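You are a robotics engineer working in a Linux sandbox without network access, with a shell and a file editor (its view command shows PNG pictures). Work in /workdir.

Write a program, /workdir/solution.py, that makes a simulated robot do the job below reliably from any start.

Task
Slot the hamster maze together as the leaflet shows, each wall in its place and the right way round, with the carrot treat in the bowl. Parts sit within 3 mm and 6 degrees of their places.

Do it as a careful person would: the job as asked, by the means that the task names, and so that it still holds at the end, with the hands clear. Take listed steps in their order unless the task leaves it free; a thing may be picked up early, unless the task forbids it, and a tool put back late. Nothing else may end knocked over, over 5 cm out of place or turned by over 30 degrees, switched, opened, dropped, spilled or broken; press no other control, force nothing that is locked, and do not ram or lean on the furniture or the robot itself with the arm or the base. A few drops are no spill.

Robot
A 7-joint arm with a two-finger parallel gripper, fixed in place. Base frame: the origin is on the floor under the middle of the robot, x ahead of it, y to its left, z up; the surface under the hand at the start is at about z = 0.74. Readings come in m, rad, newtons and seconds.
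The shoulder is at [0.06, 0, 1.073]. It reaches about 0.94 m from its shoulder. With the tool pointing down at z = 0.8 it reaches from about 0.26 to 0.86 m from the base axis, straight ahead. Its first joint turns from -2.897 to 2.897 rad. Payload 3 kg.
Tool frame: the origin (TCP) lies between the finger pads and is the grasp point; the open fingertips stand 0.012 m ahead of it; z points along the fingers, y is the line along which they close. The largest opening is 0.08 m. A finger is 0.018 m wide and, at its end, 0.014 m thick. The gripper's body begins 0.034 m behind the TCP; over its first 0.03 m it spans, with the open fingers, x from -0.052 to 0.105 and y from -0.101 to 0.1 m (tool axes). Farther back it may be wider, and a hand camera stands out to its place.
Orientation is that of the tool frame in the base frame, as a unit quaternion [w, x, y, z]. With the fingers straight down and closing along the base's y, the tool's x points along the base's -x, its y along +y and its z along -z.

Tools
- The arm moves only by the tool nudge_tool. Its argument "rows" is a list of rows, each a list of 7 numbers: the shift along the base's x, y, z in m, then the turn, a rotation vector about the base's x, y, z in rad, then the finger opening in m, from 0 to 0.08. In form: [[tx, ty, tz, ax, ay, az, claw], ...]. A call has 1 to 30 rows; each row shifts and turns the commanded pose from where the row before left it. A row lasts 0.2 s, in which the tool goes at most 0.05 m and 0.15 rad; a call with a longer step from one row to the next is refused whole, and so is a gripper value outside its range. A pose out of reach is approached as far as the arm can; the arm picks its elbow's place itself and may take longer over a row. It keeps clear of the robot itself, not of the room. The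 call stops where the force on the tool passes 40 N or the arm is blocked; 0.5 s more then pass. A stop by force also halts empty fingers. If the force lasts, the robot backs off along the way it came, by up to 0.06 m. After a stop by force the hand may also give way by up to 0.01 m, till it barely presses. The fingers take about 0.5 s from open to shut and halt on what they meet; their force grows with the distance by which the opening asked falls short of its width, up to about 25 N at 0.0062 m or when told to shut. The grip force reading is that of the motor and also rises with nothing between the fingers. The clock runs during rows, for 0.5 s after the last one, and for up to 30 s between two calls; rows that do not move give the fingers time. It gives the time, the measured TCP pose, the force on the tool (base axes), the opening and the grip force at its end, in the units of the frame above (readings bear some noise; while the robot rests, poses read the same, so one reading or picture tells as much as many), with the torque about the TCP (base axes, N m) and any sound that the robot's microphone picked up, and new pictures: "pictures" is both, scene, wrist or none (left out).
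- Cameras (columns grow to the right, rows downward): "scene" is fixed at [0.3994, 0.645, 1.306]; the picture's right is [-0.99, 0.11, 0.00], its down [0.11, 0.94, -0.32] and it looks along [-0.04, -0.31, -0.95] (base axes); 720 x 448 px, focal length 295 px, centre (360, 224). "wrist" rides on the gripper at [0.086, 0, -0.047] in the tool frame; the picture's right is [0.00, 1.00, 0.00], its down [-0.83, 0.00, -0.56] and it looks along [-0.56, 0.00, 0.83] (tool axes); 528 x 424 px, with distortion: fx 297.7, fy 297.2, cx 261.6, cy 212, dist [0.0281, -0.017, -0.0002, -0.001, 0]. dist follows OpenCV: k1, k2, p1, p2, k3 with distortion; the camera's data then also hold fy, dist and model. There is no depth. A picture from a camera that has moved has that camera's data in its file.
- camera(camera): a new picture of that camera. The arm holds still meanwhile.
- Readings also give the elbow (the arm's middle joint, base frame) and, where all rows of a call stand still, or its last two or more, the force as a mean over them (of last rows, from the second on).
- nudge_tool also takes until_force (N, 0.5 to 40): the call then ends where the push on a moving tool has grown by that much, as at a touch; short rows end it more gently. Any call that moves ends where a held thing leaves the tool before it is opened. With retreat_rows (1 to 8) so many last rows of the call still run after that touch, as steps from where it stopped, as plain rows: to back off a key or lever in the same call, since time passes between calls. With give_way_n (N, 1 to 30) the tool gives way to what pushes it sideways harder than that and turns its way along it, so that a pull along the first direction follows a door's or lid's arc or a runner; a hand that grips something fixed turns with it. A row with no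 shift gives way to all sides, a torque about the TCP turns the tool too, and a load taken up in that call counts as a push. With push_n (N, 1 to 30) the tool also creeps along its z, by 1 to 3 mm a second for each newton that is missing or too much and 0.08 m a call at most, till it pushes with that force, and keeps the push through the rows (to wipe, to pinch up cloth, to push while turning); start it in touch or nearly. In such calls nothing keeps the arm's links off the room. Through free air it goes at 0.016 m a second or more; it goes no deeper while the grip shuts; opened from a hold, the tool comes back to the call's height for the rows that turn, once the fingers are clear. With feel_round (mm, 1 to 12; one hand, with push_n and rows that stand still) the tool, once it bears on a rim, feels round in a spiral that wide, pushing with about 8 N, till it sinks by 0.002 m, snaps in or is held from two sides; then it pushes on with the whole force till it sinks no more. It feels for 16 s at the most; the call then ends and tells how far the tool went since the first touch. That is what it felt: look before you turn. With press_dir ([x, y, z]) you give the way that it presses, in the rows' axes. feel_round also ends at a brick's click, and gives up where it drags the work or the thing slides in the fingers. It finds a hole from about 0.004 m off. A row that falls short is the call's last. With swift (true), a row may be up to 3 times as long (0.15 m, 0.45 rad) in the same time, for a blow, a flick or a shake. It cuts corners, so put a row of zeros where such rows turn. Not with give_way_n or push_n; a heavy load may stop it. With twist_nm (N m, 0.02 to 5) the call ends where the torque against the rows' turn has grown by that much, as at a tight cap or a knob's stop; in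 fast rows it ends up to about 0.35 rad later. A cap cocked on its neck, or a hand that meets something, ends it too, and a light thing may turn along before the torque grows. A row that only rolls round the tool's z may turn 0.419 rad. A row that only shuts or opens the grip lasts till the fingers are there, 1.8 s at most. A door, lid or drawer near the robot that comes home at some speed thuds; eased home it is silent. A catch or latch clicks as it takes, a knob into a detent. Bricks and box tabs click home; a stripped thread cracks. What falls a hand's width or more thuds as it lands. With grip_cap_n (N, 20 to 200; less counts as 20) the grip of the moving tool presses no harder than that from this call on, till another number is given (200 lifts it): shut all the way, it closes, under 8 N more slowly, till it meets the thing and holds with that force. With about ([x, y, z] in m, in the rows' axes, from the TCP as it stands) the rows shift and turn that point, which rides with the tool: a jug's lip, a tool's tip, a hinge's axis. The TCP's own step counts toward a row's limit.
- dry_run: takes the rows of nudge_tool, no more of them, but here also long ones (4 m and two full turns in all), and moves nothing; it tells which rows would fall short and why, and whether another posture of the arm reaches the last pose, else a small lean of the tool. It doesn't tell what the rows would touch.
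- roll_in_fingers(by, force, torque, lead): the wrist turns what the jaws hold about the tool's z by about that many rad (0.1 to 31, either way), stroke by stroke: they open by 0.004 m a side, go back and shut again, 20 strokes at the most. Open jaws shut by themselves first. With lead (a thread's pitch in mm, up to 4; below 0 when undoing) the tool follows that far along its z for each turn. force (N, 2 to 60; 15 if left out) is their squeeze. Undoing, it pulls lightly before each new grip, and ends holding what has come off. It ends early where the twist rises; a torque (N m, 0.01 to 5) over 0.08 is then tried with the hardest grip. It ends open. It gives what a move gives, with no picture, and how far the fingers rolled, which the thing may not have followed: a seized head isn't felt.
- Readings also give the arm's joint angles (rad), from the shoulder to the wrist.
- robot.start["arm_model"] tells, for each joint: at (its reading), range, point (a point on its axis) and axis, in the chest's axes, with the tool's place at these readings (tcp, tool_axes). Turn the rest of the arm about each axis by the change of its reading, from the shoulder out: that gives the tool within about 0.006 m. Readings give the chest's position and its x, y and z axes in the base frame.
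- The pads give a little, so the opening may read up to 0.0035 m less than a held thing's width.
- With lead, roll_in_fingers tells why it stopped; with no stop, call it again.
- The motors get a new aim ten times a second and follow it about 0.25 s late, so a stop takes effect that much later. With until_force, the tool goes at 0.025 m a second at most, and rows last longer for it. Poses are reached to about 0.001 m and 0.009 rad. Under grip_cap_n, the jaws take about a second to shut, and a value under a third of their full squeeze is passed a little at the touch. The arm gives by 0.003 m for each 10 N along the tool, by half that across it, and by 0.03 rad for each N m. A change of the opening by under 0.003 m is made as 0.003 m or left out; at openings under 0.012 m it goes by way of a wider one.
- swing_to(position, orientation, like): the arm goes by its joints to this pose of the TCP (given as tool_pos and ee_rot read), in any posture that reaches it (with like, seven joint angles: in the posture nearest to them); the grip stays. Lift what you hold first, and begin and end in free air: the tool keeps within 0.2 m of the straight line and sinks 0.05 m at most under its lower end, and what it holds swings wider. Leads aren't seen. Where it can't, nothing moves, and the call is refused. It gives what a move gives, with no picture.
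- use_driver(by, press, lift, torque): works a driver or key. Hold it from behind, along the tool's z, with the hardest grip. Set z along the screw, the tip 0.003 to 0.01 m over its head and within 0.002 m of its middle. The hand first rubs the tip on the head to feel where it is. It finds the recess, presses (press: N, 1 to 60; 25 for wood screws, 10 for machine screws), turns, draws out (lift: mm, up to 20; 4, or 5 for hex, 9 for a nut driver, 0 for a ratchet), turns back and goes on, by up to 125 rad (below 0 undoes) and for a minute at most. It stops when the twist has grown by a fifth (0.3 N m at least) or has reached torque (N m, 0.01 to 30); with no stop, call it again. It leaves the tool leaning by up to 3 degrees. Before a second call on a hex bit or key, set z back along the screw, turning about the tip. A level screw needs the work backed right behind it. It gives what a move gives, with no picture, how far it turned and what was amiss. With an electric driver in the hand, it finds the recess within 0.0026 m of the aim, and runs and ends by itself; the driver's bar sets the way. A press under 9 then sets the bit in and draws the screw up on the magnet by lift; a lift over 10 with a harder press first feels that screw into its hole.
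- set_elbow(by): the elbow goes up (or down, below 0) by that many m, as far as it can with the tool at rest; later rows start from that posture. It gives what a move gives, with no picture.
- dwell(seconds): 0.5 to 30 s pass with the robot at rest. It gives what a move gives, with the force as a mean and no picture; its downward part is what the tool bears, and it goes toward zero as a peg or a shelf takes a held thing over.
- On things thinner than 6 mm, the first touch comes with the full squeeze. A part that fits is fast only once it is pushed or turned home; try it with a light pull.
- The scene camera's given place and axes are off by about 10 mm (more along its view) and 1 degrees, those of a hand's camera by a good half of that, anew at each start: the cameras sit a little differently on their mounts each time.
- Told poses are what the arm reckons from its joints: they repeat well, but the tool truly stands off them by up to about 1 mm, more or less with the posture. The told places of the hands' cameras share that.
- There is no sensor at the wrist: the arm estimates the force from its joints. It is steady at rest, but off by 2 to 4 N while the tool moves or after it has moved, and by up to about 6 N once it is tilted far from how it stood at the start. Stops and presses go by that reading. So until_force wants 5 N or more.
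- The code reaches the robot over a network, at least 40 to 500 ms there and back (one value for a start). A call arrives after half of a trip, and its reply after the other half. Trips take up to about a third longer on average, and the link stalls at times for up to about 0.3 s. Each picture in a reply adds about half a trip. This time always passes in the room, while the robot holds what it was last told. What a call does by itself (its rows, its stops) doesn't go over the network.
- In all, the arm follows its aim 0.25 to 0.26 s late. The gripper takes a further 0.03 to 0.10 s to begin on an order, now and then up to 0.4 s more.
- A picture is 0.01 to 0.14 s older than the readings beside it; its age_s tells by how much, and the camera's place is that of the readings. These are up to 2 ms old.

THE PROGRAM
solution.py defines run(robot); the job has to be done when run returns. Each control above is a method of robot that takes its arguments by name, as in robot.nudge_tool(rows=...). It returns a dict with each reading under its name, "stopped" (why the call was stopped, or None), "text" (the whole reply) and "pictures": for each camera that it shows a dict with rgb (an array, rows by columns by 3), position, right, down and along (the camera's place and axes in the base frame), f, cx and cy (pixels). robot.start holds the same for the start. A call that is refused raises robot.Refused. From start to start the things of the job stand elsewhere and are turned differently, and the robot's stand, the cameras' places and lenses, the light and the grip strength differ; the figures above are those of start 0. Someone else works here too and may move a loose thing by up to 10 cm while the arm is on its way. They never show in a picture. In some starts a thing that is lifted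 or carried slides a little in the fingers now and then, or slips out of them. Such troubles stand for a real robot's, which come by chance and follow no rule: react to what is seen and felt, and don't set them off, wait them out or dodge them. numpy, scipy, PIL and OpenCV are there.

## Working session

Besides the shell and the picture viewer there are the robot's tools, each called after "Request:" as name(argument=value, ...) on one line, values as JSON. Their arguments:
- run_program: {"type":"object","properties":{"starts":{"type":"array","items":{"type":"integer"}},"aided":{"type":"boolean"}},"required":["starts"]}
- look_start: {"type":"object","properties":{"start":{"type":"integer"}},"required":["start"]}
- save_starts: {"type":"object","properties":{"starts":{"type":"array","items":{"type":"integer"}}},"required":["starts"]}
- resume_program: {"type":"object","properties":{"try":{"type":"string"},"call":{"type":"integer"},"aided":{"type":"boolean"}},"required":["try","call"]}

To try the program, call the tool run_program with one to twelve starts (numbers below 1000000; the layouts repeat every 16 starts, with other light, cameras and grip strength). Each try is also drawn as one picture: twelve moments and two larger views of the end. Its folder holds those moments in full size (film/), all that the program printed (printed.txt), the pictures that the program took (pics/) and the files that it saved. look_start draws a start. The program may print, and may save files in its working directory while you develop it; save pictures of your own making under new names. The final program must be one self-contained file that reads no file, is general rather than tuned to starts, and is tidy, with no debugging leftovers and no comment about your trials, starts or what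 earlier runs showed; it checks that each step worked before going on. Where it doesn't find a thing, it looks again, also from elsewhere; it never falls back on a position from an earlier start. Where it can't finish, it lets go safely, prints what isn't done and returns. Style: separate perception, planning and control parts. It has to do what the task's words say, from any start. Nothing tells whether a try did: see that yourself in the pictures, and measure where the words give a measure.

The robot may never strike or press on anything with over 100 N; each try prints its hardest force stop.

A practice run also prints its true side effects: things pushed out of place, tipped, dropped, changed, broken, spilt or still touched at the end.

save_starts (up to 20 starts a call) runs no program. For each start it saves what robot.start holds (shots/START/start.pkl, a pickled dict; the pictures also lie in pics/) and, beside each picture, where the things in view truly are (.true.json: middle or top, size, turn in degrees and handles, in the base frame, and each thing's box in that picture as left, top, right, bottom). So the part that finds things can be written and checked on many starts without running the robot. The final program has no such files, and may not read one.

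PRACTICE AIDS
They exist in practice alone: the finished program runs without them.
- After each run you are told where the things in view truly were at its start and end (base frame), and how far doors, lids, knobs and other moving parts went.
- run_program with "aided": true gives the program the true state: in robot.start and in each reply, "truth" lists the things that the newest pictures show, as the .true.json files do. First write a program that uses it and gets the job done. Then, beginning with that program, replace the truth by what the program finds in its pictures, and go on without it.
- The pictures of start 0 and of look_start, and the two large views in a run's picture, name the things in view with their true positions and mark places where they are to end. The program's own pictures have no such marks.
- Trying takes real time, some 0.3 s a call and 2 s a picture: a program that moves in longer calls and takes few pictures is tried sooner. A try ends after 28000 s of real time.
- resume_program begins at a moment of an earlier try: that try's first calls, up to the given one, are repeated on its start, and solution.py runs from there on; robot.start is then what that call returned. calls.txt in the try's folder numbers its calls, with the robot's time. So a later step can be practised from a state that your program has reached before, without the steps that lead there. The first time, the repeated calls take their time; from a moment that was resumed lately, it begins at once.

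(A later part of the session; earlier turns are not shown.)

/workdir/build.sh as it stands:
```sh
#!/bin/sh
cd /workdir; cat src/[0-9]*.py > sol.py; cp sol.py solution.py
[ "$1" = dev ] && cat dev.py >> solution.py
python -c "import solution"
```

```bash
cd /workdir && head -12 runs/045_start155/log.txt | sed -E 's/ +/ /g' | cut -c1-200
```

```text
== bowl (call 49)
>> fit bowl True 
== carrot (call 49)
 #50 nudge t100 at[ 126.7 -122.4 124.3] off[-43.3 76.8 -78.9] [ 12.5 -3.1 -15.6] F[0.7 0.4 0.3] gap 43.1 q3 0.37 w2.9,-0.6 out of reach, approached as far as the arm can: row 5 (row 5: joint 5, 6 at i
 #51 nudge t102 at[182.2 -73.9 369.6] off[-0. -0.2 0.4] [ 0. -0.1 0.1] F[ 2.5 0.6 -1.4] gap 43.1 q3 0.61 w2.7,-0.4 
 #52 swing t107 at[ 170.4 -200. 350.1] off[ -11.8 -126.3 -19.1] [-40.4 25.6 4.6] F[0. 0.6 0.5] gap 43.1 q3 0.01 w-0.0,1.2 
 #53 nudge t109 at[ 169.6 -198.5 203. ] off[-0.4 0.7 -0.2] [ 0.1 0.5 -0.1] F[-0.7 0.6 -0.4] gap 43.1 q3 0.01 w0.0,0.8 
 #55 nudge t112 at[ 73.4 -178.7 100. ] off[-0.7 0.6 -0. ] [0. 0.7 0.3] F[ 1.4 0.8 -1.4] gap 43.1 q3 0.13 w-0.7,0.2 
 #56 nudge t113 at[ 74.2 -178.8 99.8] off[ 0.1 0.5 -0.2] [ 0.1 -0.2 -0.4] F[ 0.8 1.5 -0.1] gap 43.1 q3 0.12 w-0.8,0.2 
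 #58 nudge t116 at[ 125. -149.5 100.2] off[0.6 0.8 0.1] [-0.2 -0.4 0. ] F[-1.8 -0.4 0.2] gap 43.1 q3 0.22 w0.1,0.8 
 locate pic2 0.76 c[ 101.8 -169. -8.6] yaw 15.1 roll -0.0 pitch 0.0
 found pic2 c[ 101.8 -169. -8.6] yaw 15.1 roll -0.0 pitch 0.0 
```

```bash
cd /workdir && ./build.sh dev && cp -r src old/src_ctx11c
```

```text
(no output)
```

Request:
run_program(starts=[160,161,162,163,164,165,166,167,168,169,170,171])

```text
start 160: the program ran to its end; ended at 581 s after 309 calls; force stops 0; side effects: none; picture: runs/046_start160/film.png
truly, at the start (base frame, m): green long wall middle [0.317, 0.566, 0.79], turned -45.0 degrees; yellow long wall middle [0.388, 0.637, 0.79], turned -45.0 degrees; blue long wall middle [0.282, 0.531, 0.79], turned -45.0 degrees; brown long wall middle [0.353, 0.602, 0.79], turned -45.0 degrees; brown cross wall middle [0.698, 0.193, 0.784], turned -45.0 degrees; red cross wall middle [0.762, 0.129, 0.784], turned -45.0 degrees; white cross wall middle [0.666, 0.225, 0.784], turned -45.0 degrees; pink cross wall middle [0.73, 0.161, 0.784], turned -45.0 degrees; brown cross wall middle [0.793, 0.098, 0.784], turned -45.0 degrees; green marker post middle [0.192, 0.522, 0.809], turned -45.0 degrees; red marker post middle [0.235, 0.479, 0.809], turned -45.0 degrees; treat bowl middle [0.281, 0.344, 0.762], turned 171.0 degrees; carrot treat middle [0.507, 0.158, 0.756], turned -131.0 degrees; hamster maze work board middle [0.5, 0.349, 0.752], turned -45.0 degrees; maze floor middle [0.524, 0.344, 0.757], turned -45.0 degrees
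truly, at the end (base frame, m): green long wall middle [0.469, 0.289, 0.794], turned -45.0 degrees; yellow long wall middle [0.512, 0.331, 0.794], turned -45.0 degrees; blue long wall middle [0.554, 0.374, 0.794], turned -45.0 degrees; brown long wall middle [0.597, 0.416, 0.794], turned -45.0 degrees; brown cross wall middle [0.448, 0.437, 0.8], turned -45.0 degrees; red cross wall middle [0.491, 0.395, 0.8], turned -45.0 degrees; white cross wall middle [0.533, 0.353, 0.8], turned -45.0 degrees; pink cross wall middle [0.576, 0.31, 0.8], turned -45.0 degrees; brown cross wall middle [0.618, 0.267, 0.8], turned -45.0 degrees; green marker post middle [0.358, 0.356, 0.813], turned -123.0 degrees; red marker post middle [0.511, 0.204, 0.813], turned -124.0 degrees; treat bowl middle [0.553, 0.246, 0.766], turned 156.0 degrees; carrot treat middle [0.553, 0.246, 0.765], turned -137.0 degrees; maze floor middle [0.524, 0.344, 0.757], turned -45.0 degrees; hamster maze work board middle [0.5, 0.349, 0.752], turned -45.0 degrees; leaflet middle [0.764, 0.547, 0.873], turned -47.0 degrees
#309 The maze is complete.
calls [27, 26, 21, 20, 21, 21, 25, 20, 18, 23, 18, 22, 22] pics 109 real 788

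start 161: the program ran to its end; ended at 605 s after 379 calls; force stops 0; side effects: none; picture: runs/046_start161/film.png
truly, at the start (base frame, m): green long wall middle [0.388, 0.637, 0.79], turned -45.0 degrees; yellow long wall middle [0.459, 0.708, 0.79], turned -45.0 degrees; blue long wall middle [0.353, 0.602, 0.79], turned -45.0 degrees; brown long wall middle [0.424, 0.672, 0.79], turned -45.0 degrees; brown cross wall middle [0.769, 0.264, 0.784], turned -45.0 degrees; red cross wall middle [0.832, 0.2, 0.784], turned -45.0 degrees; white cross wall middle [0.737, 0.296, 0.784], turned -45.0 degrees; pink cross wall middle [0.8, 0.232, 0.784], turned -45.0 degrees; brown cross wall middle [0.864, 0.168, 0.784], turned -45.0 degrees; green marker post middle [0.263, 0.593, 0.809], turned -45.0 degrees; red marker post middle [0.305, 0.55, 0.809], turned -45.0 degrees; treat bowl middle [0.296, 0.435, 0.753], turned 35.0 degrees; carrot treat middle [0.61, 0.161, 0.756], turned 6.0 degrees; maze floor middle [0.595, 0.415, 0.757], turned -45.0 degrees; hamster maze work board middle [0.571, 0.419, 0.752], turned -45.0 degrees
truly, at the end (base frame, m): green long wall middle [0.539, 0.36, 0.794], turned -45.0 degrees; yellow long wall middle [0.581, 0.402, 0.794], turned -45.0 degrees; blue long wall middle [0.624, 0.444, 0.794], turned -45.0 degrees; brown long wall middle [0.666, 0.487, 0.794], turned -45.0 degrees; brown cross wall middle [0.518, 0.508, 0.8], turned -45.0 degrees; red cross wall middle [0.56, 0.466, 0.8], turned -45.0 degrees; white cross wall middle [0.602, 0.424, 0.8], turned -45.0 degrees; pink cross wall middle [0.645, 0.381, 0.8], turned -45.0 degrees; brown cross wall middle [0.688, 0.339, 0.8], turned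 -45.0 degrees; green marker post middle [0.429, 0.427, 0.814], turned -124.0 degrees; red marker post middle [0.581, 0.274, 0.813], turned -101.0 degrees; treat bowl middle [0.624, 0.317, 0.766], turned 24.0 degrees; carrot treat middle [0.624, 0.318, 0.765], turned 45.0 degrees; maze floor middle [0.595, 0.415, 0.757], turned -45.0 degrees; hamster maze work board middle [0.571, 0.419, 0.752], turned -45.0 degrees; leaflet middle [0.793, 0.677, 0.873], turned -38.0 degrees
#379 The maze is complete.
calls [27, 26, 24, 18, 20, 44, 25, 18, 21, 21, 22, 64, 23] pics 133 real 833

start 162: the program ran to its end; ended at 569 s after 346 calls; force stops 0; side effects: none; picture: runs/046_start162/film.png
truly, at the start (base frame, m): green long wall middle [0.575, 0.176, 0.79], turned -90.0 degrees; yellow long wall middle [0.675, 0.176, 0.79], turned -90.0 degrees; blue long wall middle [0.525, 0.176, 0.79], turned -90.0 degrees; brown long wall middle [0.625, 0.176, 0.79], turned -90.0 degrees; brown cross wall middle [0.58, -0.357, 0.784], turned -90.0 degrees; red cross wall middle [0.58, -0.447, 0.784], turned -90.0 degrees; white cross wall middle [0.58, -0.312, 0.784], turned -90.0 degrees; pink cross wall middle [0.58, -0.402, 0.784], turned -90.0 degrees; brown cross wall middle [0.58, -0.492, 0.784], turned -90.0 degrees; green marker post middle [0.455, 0.233, 0.809], turned -90.0 degrees; red marker post middle [0.455, 0.173, 0.809], turned -90.0 degrees; treat bowl middle [0.369, 0.029, 0.753], turned -140.0 degrees; carrot treat middle [0.403, -0.283, 0.756], turned -6.0 degrees; maze floor middle [0.564, -0.127, 0.757], turned -90.0 degrees; hamster maze work board middle [0.55, -0.107, 0.752], turned -90.0 degrees
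truly, at the end (base frame, m): green long wall middle [0.485, -0.126, 0.794], turned -90.0 degrees; yellow long wall middle [0.545, -0.127, 0.794], turned -90.0 degrees; blue long wall middle [0.605, -0.127, 0.794], turned -90.0 degrees; brown long wall middle [0.665, -0.127, 0.794], turned -90.0 degrees; brown cross wall middle [0.575, -0.247, 0.8], turned -90.0 degrees; red cross wall middle [0.575, -0.067, 0.8], turned -90.0 degrees; white cross wall middle [0.575, -0.127, 0.8], turned -90.0 degrees; pink cross wall middle [0.575, -0.187, 0.8], turned -90.0 degrees; brown cross wall middle [0.575, -0.007, 0.8], turned -90.0 degrees; green marker post middle [0.455, -0.001, 0.813], turned -169.0 degrees; red marker post middle [0.455, -0.217, 0.813], turned -168.0 degrees; treat bowl middle [0.516, -0.217, 0.766], turned -139.0 degrees; carrot treat middle [0.514, -0.216, 0.765], turned 1.0 degrees; maze floor middle [0.564, -0.127, 0.757], turned -90.0 degrees; hamster maze work board middle [0.55, -0.107, 0.752], turned -90.0 degrees; leaflet middle [0.888, -0.159, 0.873], turned -100.0 degrees
#346 The maze is complete.
calls [28, 24, 24, 21, 20, 21, 25, 21, 21, 21, 25, 22, 46] pics 118 real 758

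start 163: the program ran to its end; ended at 663 s after 351 calls; force stops 0; side effects: none; picture: runs/046_start163/film.png
truly, at the start (base frame, m): green long wall middle [0.388, 0.566, 0.79], turned -45.0 degrees; yellow long wall middle [0.459, 0.637, 0.79], turned -45.0 degrees; blue long wall middle [0.353, 0.531, 0.79], turned -45.0 degrees; brown long wall middle [0.424, 0.602, 0.79], turned -45.0 degrees; brown cross wall middle [0.769, 0.193, 0.784], turned -45.0 degrees; red cross wall middle [0.832, 0.129, 0.784], turned -45.0 degrees; white cross wall middle [0.737, 0.225, 0.784], turned -45.0 degrees; pink cross wall middle [0.8, 0.161, 0.784], turned -45.0 degrees; brown cross wall middle [0.864, 0.098, 0.784], turned -45.0 degrees; green marker post middle [0.263, 0.522, 0.809], turned -45.0 degrees; red marker post middle [0.305, 0.479, 0.809], turned -45.0 degrees; treat bowl middle [0.311, 0.359, 0.758], turned -20.0 degrees; carrot treat middle [0.624, 0.034, 0.747], turned -176.0 degrees; maze floor middle [0.595, 0.344, 0.757], turned -45.0 degrees; hamster maze work board middle [0.571, 0.349, 0.752], turned -45.0 degrees
truly, at the end (base frame, m): green long wall middle [0.539, 0.288, 0.794], turned -45.0 degrees; yellow long wall middle [0.582, 0.331, 0.794], turned -45.0 degrees; blue long wall middle [0.624, 0.373, 0.794], turned -45.0 degrees; brown long wall middle [0.666, 0.416, 0.794], turned -45.0 degrees; brown cross wall middle [0.688, 0.267, 0.8], turned -45.0 degrees; red cross wall middle [0.561, 0.395, 0.8], turned -45.0 degrees; white cross wall middle [0.603, 0.352, 0.8], turned -45.0 degrees; pink cross wall middle [0.645, 0.31, 0.8], turned -45.0 degrees; brown cross wall middle [0.518, 0.437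, 0.8], turned -45.0 degrees; green marker post middle [0.428, 0.356, 0.813], turned -121.0 degrees; red marker post middle [0.581, 0.204, 0.813], turned -103.0 degrees; treat bowl middle [0.624, 0.245, 0.766], turned 11.0 degrees; carrot treat middle [0.622, 0.247, 0.765], turned 135.0 degrees; maze floor middle [0.595, 0.344, 0.757], turned -45.0 degrees; hamster maze work board middle [0.571, 0.349, 0.752], turned -45.0 degrees; leaflet middle [0.786, 0.563, 0.873], turned -45.0 degrees
#176 white cross wall: it slid in the fingers
#351 The maze is complete.
calls [29, 26, 24, 20, 20, 21, 55, 23, 21, 22, 21, 22, 22] pics 122 real 895

start 164: the program ran to its end; ended at 667 s after 374 calls; force stops 0; side effects: none; picture: runs/046_start164/film.png
truly, at the start (base frame, m): green long wall middle [0.459, 0.496, 0.79], turned -45.0 degrees; yellow long wall middle [0.53, 0.566, 0.79], turned -45.0 degrees; blue long wall middle [0.424, 0.46, 0.79], turned -45.0 degrees; brown long wall middle [0.494, 0.531, 0.79], turned -45.0 degrees; brown cross wall middle [0.839, 0.122, 0.784], turned -45.0 degrees; red cross wall middle [0.903, 0.059, 0.784], turned -45.0 degrees; white cross wall middle [0.808, 0.154, 0.784], turned -45.0 degrees; pink cross wall middle [0.871, 0.091, 0.784], turned -45.0 degrees; brown cross wall middle [0.935, 0.027, 0.784], turned -45.0 degrees; green marker post middle [0.334, 0.451, 0.809], turned -45.0 degrees; red marker post middle [0.376, 0.409, 0.809], turned -45.0 degrees; treat bowl middle [0.453, 0.305, 0.762], turned -140.0 degrees; carrot treat middle [0.733, 0.112, 0.756], turned -51.0 degrees
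truly, at the end (base frame, m): green long wall middle [0.61, 0.218, 0.794], turned -45.0 degrees; yellow long wall middle [0.652, 0.26, 0.794], turned -45.0 degrees; blue long wall middle [0.694, 0.303, 0.794], turned -45.0 degrees; brown long wall middle [0.737, 0.345, 0.794], turned -45.0 degrees; brown cross wall middle [0.759, 0.197, 0.8], turned -45.0 degrees; red cross wall middle [0.631, 0.324, 0.8], turned -45.0 degrees; white cross wall middle [0.673, 0.282, 0.8], turned -45.0 degrees; pink cross wall middle [0.716, 0.239, 0.8], turned -45.0 degrees; brown cross wall middle [0.589, 0.366, 0.8], turned -45.0 degrees; green marker post middle [0.499, 0.286, 0.813], turned -102.0 degrees; red marker post middle [0.652, 0.133, 0.813], turned -102.0 degrees; treat bowl middle [0.695, 0.175, 0.766], turned -78.0 degrees; carrot treat middle [0.695, 0.177, 0.765], turned -45.0 degrees; maze floor middle [0.666, 0.274, 0.757], turned -45.0 degrees; hamster maze work board middle [0.641, 0.278, 0.752], turned -45.0 degrees; leaflet middle [0.888, 0.497, 0.873], turned -40.0 degrees
#374 The maze is complete.
calls [34, 24, 22, 20, 18, 20, 25, 48, 45, 22, 21, 19, 31] pics 129 real 928

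start 165: the program ran to its end; ended at 591 s after 326 calls; force stops 0; side effects: none; picture: runs/046_start165/film.png
truly, at the start (base frame, m): green long wall middle [0.424, 0.531, 0.79], turned -45.0 degrees; yellow long wall middle [0.494, 0.602, 0.79], turned -45.0 degrees; blue long wall middle [0.388, 0.496, 0.79], turned -45.0 degrees; brown long wall middle [0.459, 0.566, 0.79], turned -45.0 degrees; brown cross wall middle [0.804, 0.158, 0.784], turned -45.0 degrees; red cross wall middle [0.868, 0.094, 0.784], turned -45.0 degrees; white cross wall middle [0.772, 0.19, 0.784], turned -45.0 degrees; pink cross wall middle [0.836, 0.126, 0.784], turned -45.0 degrees; brown cross wall middle [0.899, 0.062, 0.784], turned -45.0 degrees; green marker post middle [0.298, 0.486, 0.809], turned -45.0 degrees; red marker post middle [0.341, 0.444, 0.809], turned -45.0 degrees; treat bowl middle [0.326, 0.337, 0.757], turned 36.0 degrees; carrot treat middle [0.639, 0.058, 0.756], turned -175.0 degrees; hamster maze work board middle [0.606, 0.313, 0.752], turned -45.0 degrees; maze floor middle [0.63, 0.309, 0.757], turned -45.0 degrees
truly, at the end (base frame, m): green long wall middle [0.574, 0.253, 0.794], turned -45.0 degrees; yellow long wall middle [0.617, 0.296, 0.794], turned -45.0 degrees; blue long wall middle [0.659, 0.338, 0.794], turned -45.0 degrees; brown long wall middle [0.702, 0.38, 0.794], turned -45.0 degrees; brown cross wall middle [0.553, 0.401, 0.8], turned -45.0 degrees; red cross wall middle [0.596, 0.359, 0.8], turned -45.0 degrees; white cross wall middle [0.638, 0.317, 0.8], turned -45.0 degrees; pink cross wall middle [0.681, 0.274, 0.8], turned -45.0 degrees; brown cross wall middle [0.723, 0.232,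 0.8], turned -45.0 degrees; green marker post middle [0.464, 0.321, 0.813], turned -102.0 degrees; red marker post middle [0.617, 0.168, 0.813], turned -102.0 degrees; treat bowl middle [0.66, 0.211, 0.766], turned 78.0 degrees; carrot treat middle [0.659, 0.211, 0.765], turned -135.0 degrees; maze floor middle [0.63, 0.309, 0.757], turned -45.0 degrees; hamster maze work board middle [0.606, 0.313, 0.752], turned -45.0 degrees; leaflet middle [0.867, 0.498, 0.873], turned -51.0 degrees
#326 The maze is complete.
calls [28, 26, 31, 22, 22, 20, 25, 21, 18, 21, 22, 22, 22] pics 113 real 827

start 166: the program ran to its end; ended at 526 s after 321 calls; force stops 0; side effects: none; picture: runs/046_start166/film.png
truly, at the start (base frame, m): green long wall middle [0.424, 0.531, 0.79], turned -45.0 degrees; yellow long wall middle [0.494, 0.602, 0.79], turned -45.0 degrees; blue long wall middle [0.388, 0.496, 0.79], turned -45.0 degrees; brown long wall middle [0.459, 0.566, 0.79], turned -45.0 degrees; brown cross wall middle [0.804, 0.158, 0.784], turned -45.0 degrees; red cross wall middle [0.868, 0.094, 0.784], turned -45.0 degrees; white cross wall middle [0.772, 0.189, 0.784], turned -45.0 degrees; pink cross wall middle [0.836, 0.126, 0.784], turned -45.0 degrees; brown cross wall middle [0.899, 0.062, 0.784], turned -45.0 degrees; green marker post middle [0.298, 0.486, 0.809], turned -45.0 degrees; red marker post middle [0.341, 0.444, 0.809], turned -45.0 degrees; treat bowl middle [0.317, 0.345, 0.757], turned 131.0 degrees; carrot treat middle [0.622, 0.081, 0.756], turned 142.0 degrees; maze floor middle [0.63, 0.309, 0.757], turned -45.0 degrees; hamster maze work board middle [0.606, 0.313, 0.752], turned -45.0 degrees
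truly, at the end (base frame, m): green long wall middle [0.574, 0.253, 0.794], turned -45.0 degrees; yellow long wall middle [0.617, 0.296, 0.794], turned -45.0 degrees; blue long wall middle [0.659, 0.338, 0.794], turned -45.0 degrees; brown long wall middle [0.701, 0.381, 0.794], turned -45.0 degrees; brown cross wall middle [0.722, 0.232, 0.8], turned -45.0 degrees; red cross wall middle [0.596, 0.36, 0.8], turned -45.0 degrees; white cross wall middle [0.638, 0.317, 0.8], turned -45.0 degrees; pink cross wall middle [0.681, 0.275, 0.8], turned -45.0 degrees; brown cross wall middle [0.553, 0.402, 0.8], turned -45.0 degrees; green marker post middle [0.464, 0.321, 0.813], turned -103.0 degrees; red marker post middle [0.617, 0.168, 0.813], turned -104.0 degrees; treat bowl middle [0.659, 0.211, 0.766], turned 169.0 degrees; carrot treat middle [0.659, 0.212, 0.765], turned 135.0 degrees; maze floor middle [0.63, 0.309, 0.757], turned -45.0 degrees; hamster maze work board middle [0.606, 0.313, 0.752], turned -45.0 degrees; leaflet middle [0.834, 0.507, 0.873], turned -49.0 degrees
#321 The maze is complete.
calls [28, 26, 25, 21, 20, 26, 26, 22, 22, 21, 18, 19, 22] pics 112 real 736

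start 167: the program ran to its end; ended at 534 s after 328 calls; force stops 0; side effects: none; picture: runs/046_start167/film.png
truly, at the start (base frame, m): green long wall middle [0.388, 0.566, 0.79], turned -45.0 degrees; yellow long wall middle [0.459, 0.637, 0.79], turned -45.0 degrees; blue long wall middle [0.353, 0.531, 0.79], turned -45.0 degrees; brown long wall middle [0.424, 0.602, 0.79], turned -45.0 degrees; brown cross wall middle [0.769, 0.193, 0.784], turned -45.0 degrees; red cross wall middle [0.832, 0.129, 0.784], turned -45.0 degrees; white cross wall middle [0.737, 0.225, 0.784], turned -45.0 degrees; pink cross wall middle [0.8, 0.161, 0.784], turned -45.0 degrees; brown cross wall middle [0.864, 0.098, 0.784], turned -45.0 degrees; green marker post middle [0.263, 0.522, 0.809], turned -45.0 degrees; red marker post middle [0.305, 0.479, 0.809], turned -45.0 degrees; treat bowl middle [0.35, 0.445, 0.762], turned 90.0 degrees; carrot treat middle [0.618, 0.075, 0.756], turned -4.0 degrees; hamster maze work board middle [0.571, 0.349, 0.752], turned -45.0 degrees; maze floor middle [0.595, 0.344, 0.757], turned -45.0 degrees
truly, at the end (base frame, m): green long wall middle [0.539, 0.289, 0.794], turned -45.0 degrees; yellow long wall middle [0.581, 0.331, 0.794], turned -45.0 degrees; blue long wall middle [0.624, 0.374, 0.794], turned -45.0 degrees; brown long wall middle [0.666, 0.416, 0.794], turned -45.0 degrees; brown cross wall middle [0.687, 0.267, 0.8], turned -45.0 degrees; red cross wall middle [0.56, 0.395, 0.8], turned -45.0 degrees; white cross wall middle [0.603, 0.352, 0.8], turned -45.0 degrees; pink cross wall middle [0.645, 0.311, 0.8], turned -45.0 degrees; brown cross wall middle [0.518, 0.437, 0.8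], turned -45.0 degrees; green marker post middle [0.428, 0.356, 0.813], turned -124.0 degrees; red marker post middle [0.581, 0.204, 0.813], turned -101.0 degrees; treat bowl middle [0.623, 0.246, 0.766], turned -15.0 degrees; carrot treat middle [0.621, 0.248, 0.765], turned 44.0 degrees; maze floor middle [0.595, 0.344, 0.757], turned -45.0 degrees; hamster maze work board middle [0.571, 0.349, 0.752], turned -45.0 degrees; leaflet middle [0.807, 0.573, 0.873], turned -41.0 degrees
#328 The maze is complete.
calls [30, 25, 21, 18, 24, 22, 25, 21, 21, 21, 22, 31, 22] pics 114 real 735

start 168: the program ran to its end; ended at 565 s after 332 calls; force stops 0; side effects: none; picture: runs/046_start168/film.png
truly, at the start (base frame, m): green long wall middle [0.424, 0.531, 0.79], turned -45.0 degrees; yellow long wall middle [0.494, 0.602, 0.79], turned -45.0 degrees; blue long wall middle [0.388, 0.496, 0.79], turned -45.0 degrees; brown long wall middle [0.459, 0.566, 0.79], turned -45.0 degrees; brown cross wall middle [0.804, 0.158, 0.784], turned -45.0 degrees; red cross wall middle [0.868, 0.094, 0.784], turned -45.0 degrees; white cross wall middle [0.772, 0.189, 0.784], turned -45.0 degrees; pink cross wall middle [0.836, 0.126, 0.784], turned -45.0 degrees; brown cross wall middle [0.899, 0.062, 0.784], turned -45.0 degrees; green marker post middle [0.298, 0.486, 0.809], turned -45.0 degrees; red marker post middle [0.341, 0.444, 0.809], turned -45.0 degrees; treat bowl middle [0.346, 0.383, 0.762], turned 90.0 degrees; carrot treat middle [0.607, 0.127, 0.756], turned -9.0 degrees; hamster maze work board middle [0.606, 0.313, 0.752], turned -45.0 degrees; maze floor middle [0.63, 0.309, 0.757], turned -45.0 degrees
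truly, at the end (base frame, m): green long wall middle [0.575, 0.254, 0.794], turned -45.0 degrees; yellow long wall middle [0.618, 0.296, 0.794], turned -45.0 degrees; blue long wall middle [0.66, 0.339, 0.794], turned -45.0 degrees; brown long wall middle [0.703, 0.381, 0.794], turned -45.0 degrees; brown cross wall middle [0.724, 0.232, 0.8], turned -45.0 degrees; red cross wall middle [0.596, 0.36, 0.8], turned -45.0 degrees; white cross wall middle [0.638, 0.318, 0.8], turned -45.0 degrees; pink cross wall middle [0.681, 0.275, 0.8], turned -45.0 degrees; brown cross wall middle [0.554, 0.402, 0.8], turned -45.0 degrees; green marker post middle [0.464, 0.321, 0.814], turned -101.0 degrees; red marker post middle [0.62, 0.17, 0.814], turned -101.0 degrees; treat bowl middle [0.659, 0.21, 0.766], turned 135.0 degrees; carrot treat middle [0.659, 0.21, 0.769], turned -63.0 degrees; maze floor middle [0.63, 0.309, 0.757], turned -45.0 degrees; hamster maze work board middle [0.606, 0.313, 0.752], turned -45.0 degrees; leaflet middle [0.852, 0.479, 0.873], turned -49.0 degrees
#332 The maze is complete.
calls [29, 25, 31, 21, 17, 21, 22, 22, 23, 18, 22, 33, 22] pics 114 real 795

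start 169: the program ran to its end; ended at 658 s after 318 calls; force stops 0; side effects: none; picture: runs/046_start169/film.png
truly, at the start (base frame, m): green long wall middle [0.317, 0.566, 0.79], turned -45.0 degrees; yellow long wall middle [0.388, 0.637, 0.79], turned -45.0 degrees; blue long wall middle [0.282, 0.531, 0.79], turned -45.0 degrees; brown long wall middle [0.353, 0.602, 0.79], turned -45.0 degrees; brown cross wall middle [0.698, 0.193, 0.784], turned -45.0 degrees; red cross wall middle [0.762, 0.129, 0.784], turned -45.0 degrees; white cross wall middle [0.666, 0.225, 0.784], turned -45.0 degrees; pink cross wall middle [0.73, 0.161, 0.784], turned -45.0 degrees; brown cross wall middle [0.793, 0.098, 0.784], turned -45.0 degrees; green marker post middle [0.192, 0.522, 0.809], turned -45.0 degrees; red marker post middle [0.235, 0.479, 0.809], turned -45.0 degrees; treat bowl middle [0.286, 0.403, 0.762], turned -91.0 degrees; carrot treat middle [0.572, 0.018, 0.747], turned -101.0 degrees; maze floor middle [0.524, 0.344, 0.757], turned -45.0 degrees; hamster maze work board middle [0.5, 0.349, 0.752], turned -45.0 degrees
truly, at the end (base frame, m): green long wall middle [0.468, 0.289, 0.794], turned -45.0 degrees; yellow long wall middle [0.51, 0.331, 0.794], turned -45.0 degrees; blue long wall middle [0.553, 0.373, 0.794], turned -45.0 degrees; brown long wall middle [0.596, 0.416, 0.794], turned -45.0 degrees; brown cross wall middle [0.447, 0.437, 0.8], turned -45.0 degrees; red cross wall middle [0.489, 0.395, 0.8], turned -45.0 degrees; white cross wall middle [0.532, 0.352, 0.8], turned -45.0 degrees; pink cross wall middle [0.574, 0.309, 0.8], turned -45.0 degrees; brown cross wall middle [0.616, 0.268,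 0.8], turned -45.0 degrees; green marker post middle [0.358, 0.356, 0.813], turned -123.0 degrees; red marker post middle [0.51, 0.204, 0.813], turned -123.0 degrees; treat bowl middle [0.553, 0.246, 0.766], turned -90.0 degrees; carrot treat middle [0.553, 0.247, 0.765], turned 127.0 degrees; maze floor middle [0.524, 0.344, 0.757], turned -45.0 degrees; hamster maze work board middle [0.5, 0.349, 0.752], turned -45.0 degrees; leaflet middle [0.733, 0.601, 0.873], turned -33.0 degrees
#318 The maze is complete.
calls [27, 27, 25, 20, 20, 21, 25, 21, 21, 21, 22, 22, 22] pics 112 real 858

start 170: the program ran to its end; ended at 800 s after 382 calls; force stops 0; side effects: none; picture: runs/046_start170/film.png
truly, at the start (base frame, m): green long wall middle [0.353, 0.531, 0.79], turned -45.0 degrees; yellow long wall middle [0.424, 0.602, 0.79], turned -45.0 degrees; blue long wall middle [0.317, 0.496, 0.79], turned -45.0 degrees; brown long wall middle [0.388, 0.566, 0.79], turned -45.0 degrees; brown cross wall middle [0.733, 0.158, 0.784], turned -45.0 degrees; red cross wall middle [0.797, 0.094, 0.784], turned -45.0 degrees; white cross wall middle [0.701, 0.189, 0.784], turned -45.0 degrees; pink cross wall middle [0.765, 0.126, 0.784], turned -45.0 degrees; brown cross wall middle [0.829, 0.062, 0.784], turned -45.0 degrees; green marker post middle [0.228, 0.486, 0.809], turned -45.0 degrees; red marker post middle [0.27, 0.444, 0.809], turned -45.0 degrees; treat bowl middle [0.335, 0.339, 0.762], turned -148.0 degrees; carrot treat middle [0.53, 0.091, 0.756], turned -59.0 degrees; maze floor middle [0.559, 0.309, 0.757], turned -45.0 degrees; hamster maze work board middle [0.535, 0.313, 0.752], turned -45.0 degrees
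truly, at the end (base frame, m): green long wall middle [0.505, 0.252, 0.794], turned -45.0 degrees; yellow long wall middle [0.547, 0.294, 0.794], turned -45.0 degrees; blue long wall middle [0.59, 0.337, 0.794], turned -45.0 degrees; brown long wall middle [0.632, 0.379, 0.794], turned -45.0 degrees; brown cross wall middle [0.653, 0.231, 0.8], turned -45.0 degrees; red cross wall middle [0.526, 0.358, 0.8], turned -45.0 degrees; white cross wall middle [0.569, 0.316, 0.8], turned -45.0 degrees; pink cross wall middle [0.61, 0.273, 0.8], turned -45.0 degrees; brown cross wall middle [0.484, 0.401, 0.8], turned 135.0 degrees; green marker post middle [0.395, 0.32, 0.813], turned -107.0 degrees; red marker post middle [0.547, 0.167, 0.813], turned -102.0 degrees; treat bowl middle [0.59, 0.209, 0.766], turned -164.0 degrees; carrot treat middle [0.589, 0.21, 0.765], turned -52.0 degrees; maze floor middle [0.561, 0.308, 0.757], turned -45.0 degrees; hamster maze work board middle [0.537, 0.311, 0.752], turned -45.0 degrees; leaflet middle [0.793, 0.509, 0.873], turned -35.0 degrees
#213 brown cross wall: it slipped out of the fingers
#382 The maze is complete.
calls [28, 25, 24, 21, 21, 21, 25, 18, 88, 21, 22, 22, 22] pics 129 real 1034

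start 171: the program ran to its end; ended at 574 s after 351 calls; force stops 0; side effects: none; picture: runs/046_start171/film.png
truly, at the start (base frame, m): green long wall middle [0.317, 0.566, 0.79], turned -45.0 degrees; yellow long wall middle [0.388, 0.637, 0.79], turned -45.0 degrees; blue long wall middle [0.282, 0.531, 0.79], turned -45.0 degrees; brown long wall middle [0.353, 0.602, 0.79], turned -45.0 degrees; brown cross wall middle [0.698, 0.193, 0.784], turned -45.0 degrees; red cross wall middle [0.762, 0.129, 0.784], turned -45.0 degrees; white cross wall middle [0.666, 0.225, 0.784], turned -45.0 degrees; pink cross wall middle [0.73, 0.161, 0.784], turned -45.0 degrees; brown cross wall middle [0.793, 0.098, 0.784], turned -45.0 degrees; green marker post middle [0.192, 0.522, 0.809], turned -45.0 degrees; red marker post middle [0.235, 0.479, 0.809], turned -45.0 degrees; treat bowl middle [0.256, 0.433, 0.762], turned -34.0 degrees; carrot treat middle [0.477, 0.153, 0.756], turned -30.0 degrees; maze floor middle [0.524, 0.344, 0.757], turned -45.0 degrees; hamster maze work board middle [0.5, 0.349, 0.752], turned -45.0 degrees
truly, at the end (base frame, m): green long wall middle [0.468, 0.289, 0.794], turned -45.0 degrees; yellow long wall middle [0.51, 0.332, 0.794], turned -45.0 degrees; blue long wall middle [0.553, 0.374, 0.794], turned -45.0 degrees; brown long wall middle [0.595, 0.416, 0.794], turned -45.0 degrees; brown cross wall middle [0.616, 0.268, 0.8], turned -45.0 degrees; red cross wall middle [0.489, 0.395, 0.8], turned -45.0 degrees; white cross wall middle [0.532, 0.352, 0.8], turned -45.0 degrees; pink cross wall middle [0.574, 0.311, 0.8], turned -45.0 degrees; brown cross wall middle [0.447, 0.438, 0.8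], turned -45.0 degrees; green marker post middle [0.358, 0.357, 0.813], turned -123.0 degrees; red marker post middle [0.511, 0.204, 0.813], turned -124.0 degrees; treat bowl middle [0.553, 0.246, 0.766], turned -139.0 degrees; carrot treat middle [0.553, 0.246, 0.765], turned -45.0 degrees; maze floor middle [0.524, 0.345, 0.757], turned -45.0 degrees; hamster maze work board middle [0.5, 0.349, 0.752], turned -45.0 degrees; leaflet middle [0.767, 0.503, 0.873], turned -40.0 degrees
#351 The maze is complete.
calls [32, 25, 35, 20, 21, 21, 25, 21, 22, 21, 21, 30, 30] pics 121 real 808
```

```bash
cd /workdir; sed -n '/== red post/,$p' runs/046_start168/log.txt | sed -E 's/ q3 [-0-9.]+ w[-0-9.,]+//; s/nudge //; s/ +/ /g; s/off\[[^]]*\] \[[^]]*\]//' | cut -c1-130 | grep -v sight; for s in 161 162 164 167 171; do echo $s; sed -n '/== red post/,$p' runs/046_start$s/log.txt | grep -E '^==|rises|confirm' | sed -E 's/ +/ /g' | tr '\n' ' ' | sed -E 's/rises \[ ?([-0-9.]+) [-0-9. ]+\]/r\1/g; s/(yaw|roll|pitch) //g; s/confirm pic[0-9]+ (red|green) post//g'; echo; done
```

```text
== red post (call 277)
 take c[-300. -109. 44.5] yaw 0.0 roll 0.0 pitch -0.0 hold [ 0. 0. 89.7] lean -0 
 #278 t479 at[-300.5 -109.3 114.4]  F[ 1.8 -0.9 0.1] gap 32.0 
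 #279 set_e t480 at[-300.4 -109.3 114.4]  F[ 2.7 -0.7 0.5] gap 32.0 out of reach, approached as far as the arm can: row 1
 #281 t481 at[-300. -110.1 102.8]  F[ 1.6 0.6 -0.4] gap 32.0 
 #282 t483 at[-299.8 -109.9 72.7]  F[ 1.3 -1.1 -0.2] gap 32.0 
 #283 t484 at[-299.8 -109.9 72.8]  F[ 1.3 -1.1 -0.3] gap 8.0 
 #285 t486 at[-300.1 -110.3 87.8]  F[-0.1 -1.1 -2.3] gap 8.0 
 #286 t492 at[ 89.4 -109.4 115.9]  F[ 1.9 -1.1 -0.8] gap 8.0 
 #288 t494 at[ 89.7 -109.6 92.3]  F[-0.2 -0.4 -0.1] gap 8.0 
 #290 t495 at[ 89.8 -109.5 92.6]  F[ 0.6 -0.4 0.5] gap 8.0 
 #292 t497 at[ 89.7 -109.7 92.8]  F[ 1.2 -0.2 -0.1] gap 8.0 
 #293 t500 at[ 90.3 -109.3 76.7]  F[ 0.6 -0.6 0.9] gap 8.0 TOUCH
 rises [0.2 0.2]
 #294 t501 at[ 90.2 -109.3 76.6]  F[ 0.2 -1.2 0.3] gap 25.0 
 #295 t503 at[ 89.9 -110.2 116.8]  F[ 0.5 -2. -1. ] gap 25.0 
 #296 t505 at[ 54.4 -100.7 145.6]  F[1.6 0.1 0.4] gap 25.0 
 #298 t508 at[ 125. -100.4 145.7]  F[-0.7 -2.5 -1. ] gap 25.0 
 confirm pic103 red post 0.63 c[ 89.9 -105.7 48.7] yaw 90.0 roll -0.1 pitch 3.6 
 #300 t514 at[ 90.4 -109.5 134.1]  F[ 1.3 0.4 -1.5] gap 40.0 
 #302 t516 at[ 89.3 -109. 94.5]  F[ 0.6 -0.4 1.1] gap 40.0 
 #303 t518 at[ 89.3 -108.9 94.7]  F[0.8 0.1 0.6] gap 15.0 
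 #304 t519 at[ 89.3 -108.9 94.7]  F[ 0.9 -0.4 0.2] gap 25.0 
 #305 t520 at[ 89. -109.1 134.6]  F[ 1.2 -0.9 -0.2] gap 25.0 
 #306 t523 at[ 81.9 -145.1 145.7]  F[ 2.7 0.9 -0.8] gap 25.0 
 #307 set_e t524 at[ 81.1 -145.5 146.2]  F[ 3.6 1.1 -1.4] gap 25.0 out of reach, approached as far as the arm can: row 1
 #309 t527 at[ 79.9 -74.8 146. ]  F[ 0. -1.8 1.5] gap 25.0 
 confirm pic106 red post 0.70 c[ 90.2 -109.4 48.9] yaw 90.0 roll -0.1 pitch 0.0 
== green post (call 310)
 take c[-360. -109. 44.5] yaw 0.0 roll 0.0 pitch -0.0 hold [ 0. 0. 89.7] lean -0 
 #311 t534 at[-359.7 -109.8 116.1]  F[ 1.5 -1.8 0.1] gap 32.0 
 #313 t535 at[-358.9 -110.3 104. ]  F[ 2.2 -1.2 0.5] gap 32.0 
 #314 t537 at[-359.1 -110.6 73.8]  F[ 0.4 -1.8 0.3] gap 32.0 
 #315 t538 at[-359. -110.5 73.8]  F[ 0.7 -1.4 -0. ] gap 8.0 
 #317 t539 at[-359. -110.5 88.9]  F[ 2. -0.8 -1.8] gap 8.0 
 #318 t545 at[-125.4 -111.1 118.8]  F[-0.7 -2.4 -0.7] gap 8.0 
 #320 t547 at[-126.4 -109.4 93.8]  F[-0.3 -1. -1.5] gap 7.7 
 #322 t549 at[-126. -110.4 93.9]  F[ 0.1 -0.3 -2. ] gap 7.7 
 #324 t550 at[-126.6 -109.6 93.7]  F[ 0.2 -1.2 -1. ] gap 7.7 
 #325 t553 at[-126.4 -109.1 78.1]  F[ 0.8 -1.1 2.1] gap 7.7 TOUCH
 rises [0. 0.]
 #326 t554 at[-126.3 -109.2 78. ]  F[ 0.8 -1.1 1.8] gap 24.8 
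 #327 t556 at[-125.7 -110.1 118.1]  F[ 0.9 -0.8 -0. ] gap 24.8 
 #328 t558 at[-160.9 -100. 145.8]  F[ 0.3 -2.1 1.3] gap 24.8 
 #330 t561 at[ -89.7 -100.4 145.5]  F[1.5 0.6 0.3] gap 24.8 
 confirm pic113 green post 0.63 c[-125.5 -109. 48.7] yaw 90.0 roll 0.5 pitch 0.1 
 #332 t565 at[ 0.6 -31.5 224.1]  F[-1.1 -0.4 -0. ] gap 24.8 
>> The maze is complete.
161
== red post (call 292)  r10.7  r10.5  r12.  r10.8  r-0.1   0.64 c[ 88.5 -105.7 48.8] 89.9 -1.5 3.5    0.74 c[ 89.6 -107.5 48.9] 90.0 -0.4 1.2  == green post (call 356)  r1.5   0.58 c[-125.9 -108.7 48.9] 90.0 0.2 0.4  
162
== red post (call 278)  r-0.3   0.62 c[ 90.6 -107.8 48.6] 90.0 1.0 1.4  == green post (call 300)  r-0.1   0.58 c[-125.8 -105.8 48.8] 90.0 0.3 3.5    0.62 c[-123.1 -107.5 48.3] 90.0 3.1 1.7    0.63 c[-125.7 -109.1 49.1] 90.0 0.2 -0.1  
164
== red post (call 324)  r-0.5   0.60 c[ 90.6 -108.8 48.6] 90.0 0.6 0.4  == green post (call 343)  r10.3  r-0.1   0.62 c[-126.2 -109.1 48.8] 90.0 -0.1 0.1  
167
== red post (call 275)  r-0.2   0.65 c[ 91.8 -107.9 48.8] 90.0 2.0 1.2    0.71 c[ 89.8 -109. 48.6] 90.0 -0.1 -0.1  == green post (call 306)  r-0.6   0.70 c[-126.3 -109.1 48.8] 90.0 0.0 0.2  
171
== red post (call 291)  r11.6  r-0.4   0.61 c[ 90.1 -109.1 48.8] 90.0 -0.0 0.1  == green post (call 321)  r11.6  r-0.6   0.63 c[-126.4 -108.8 48.8] 90.0 0.2 0.3  
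```

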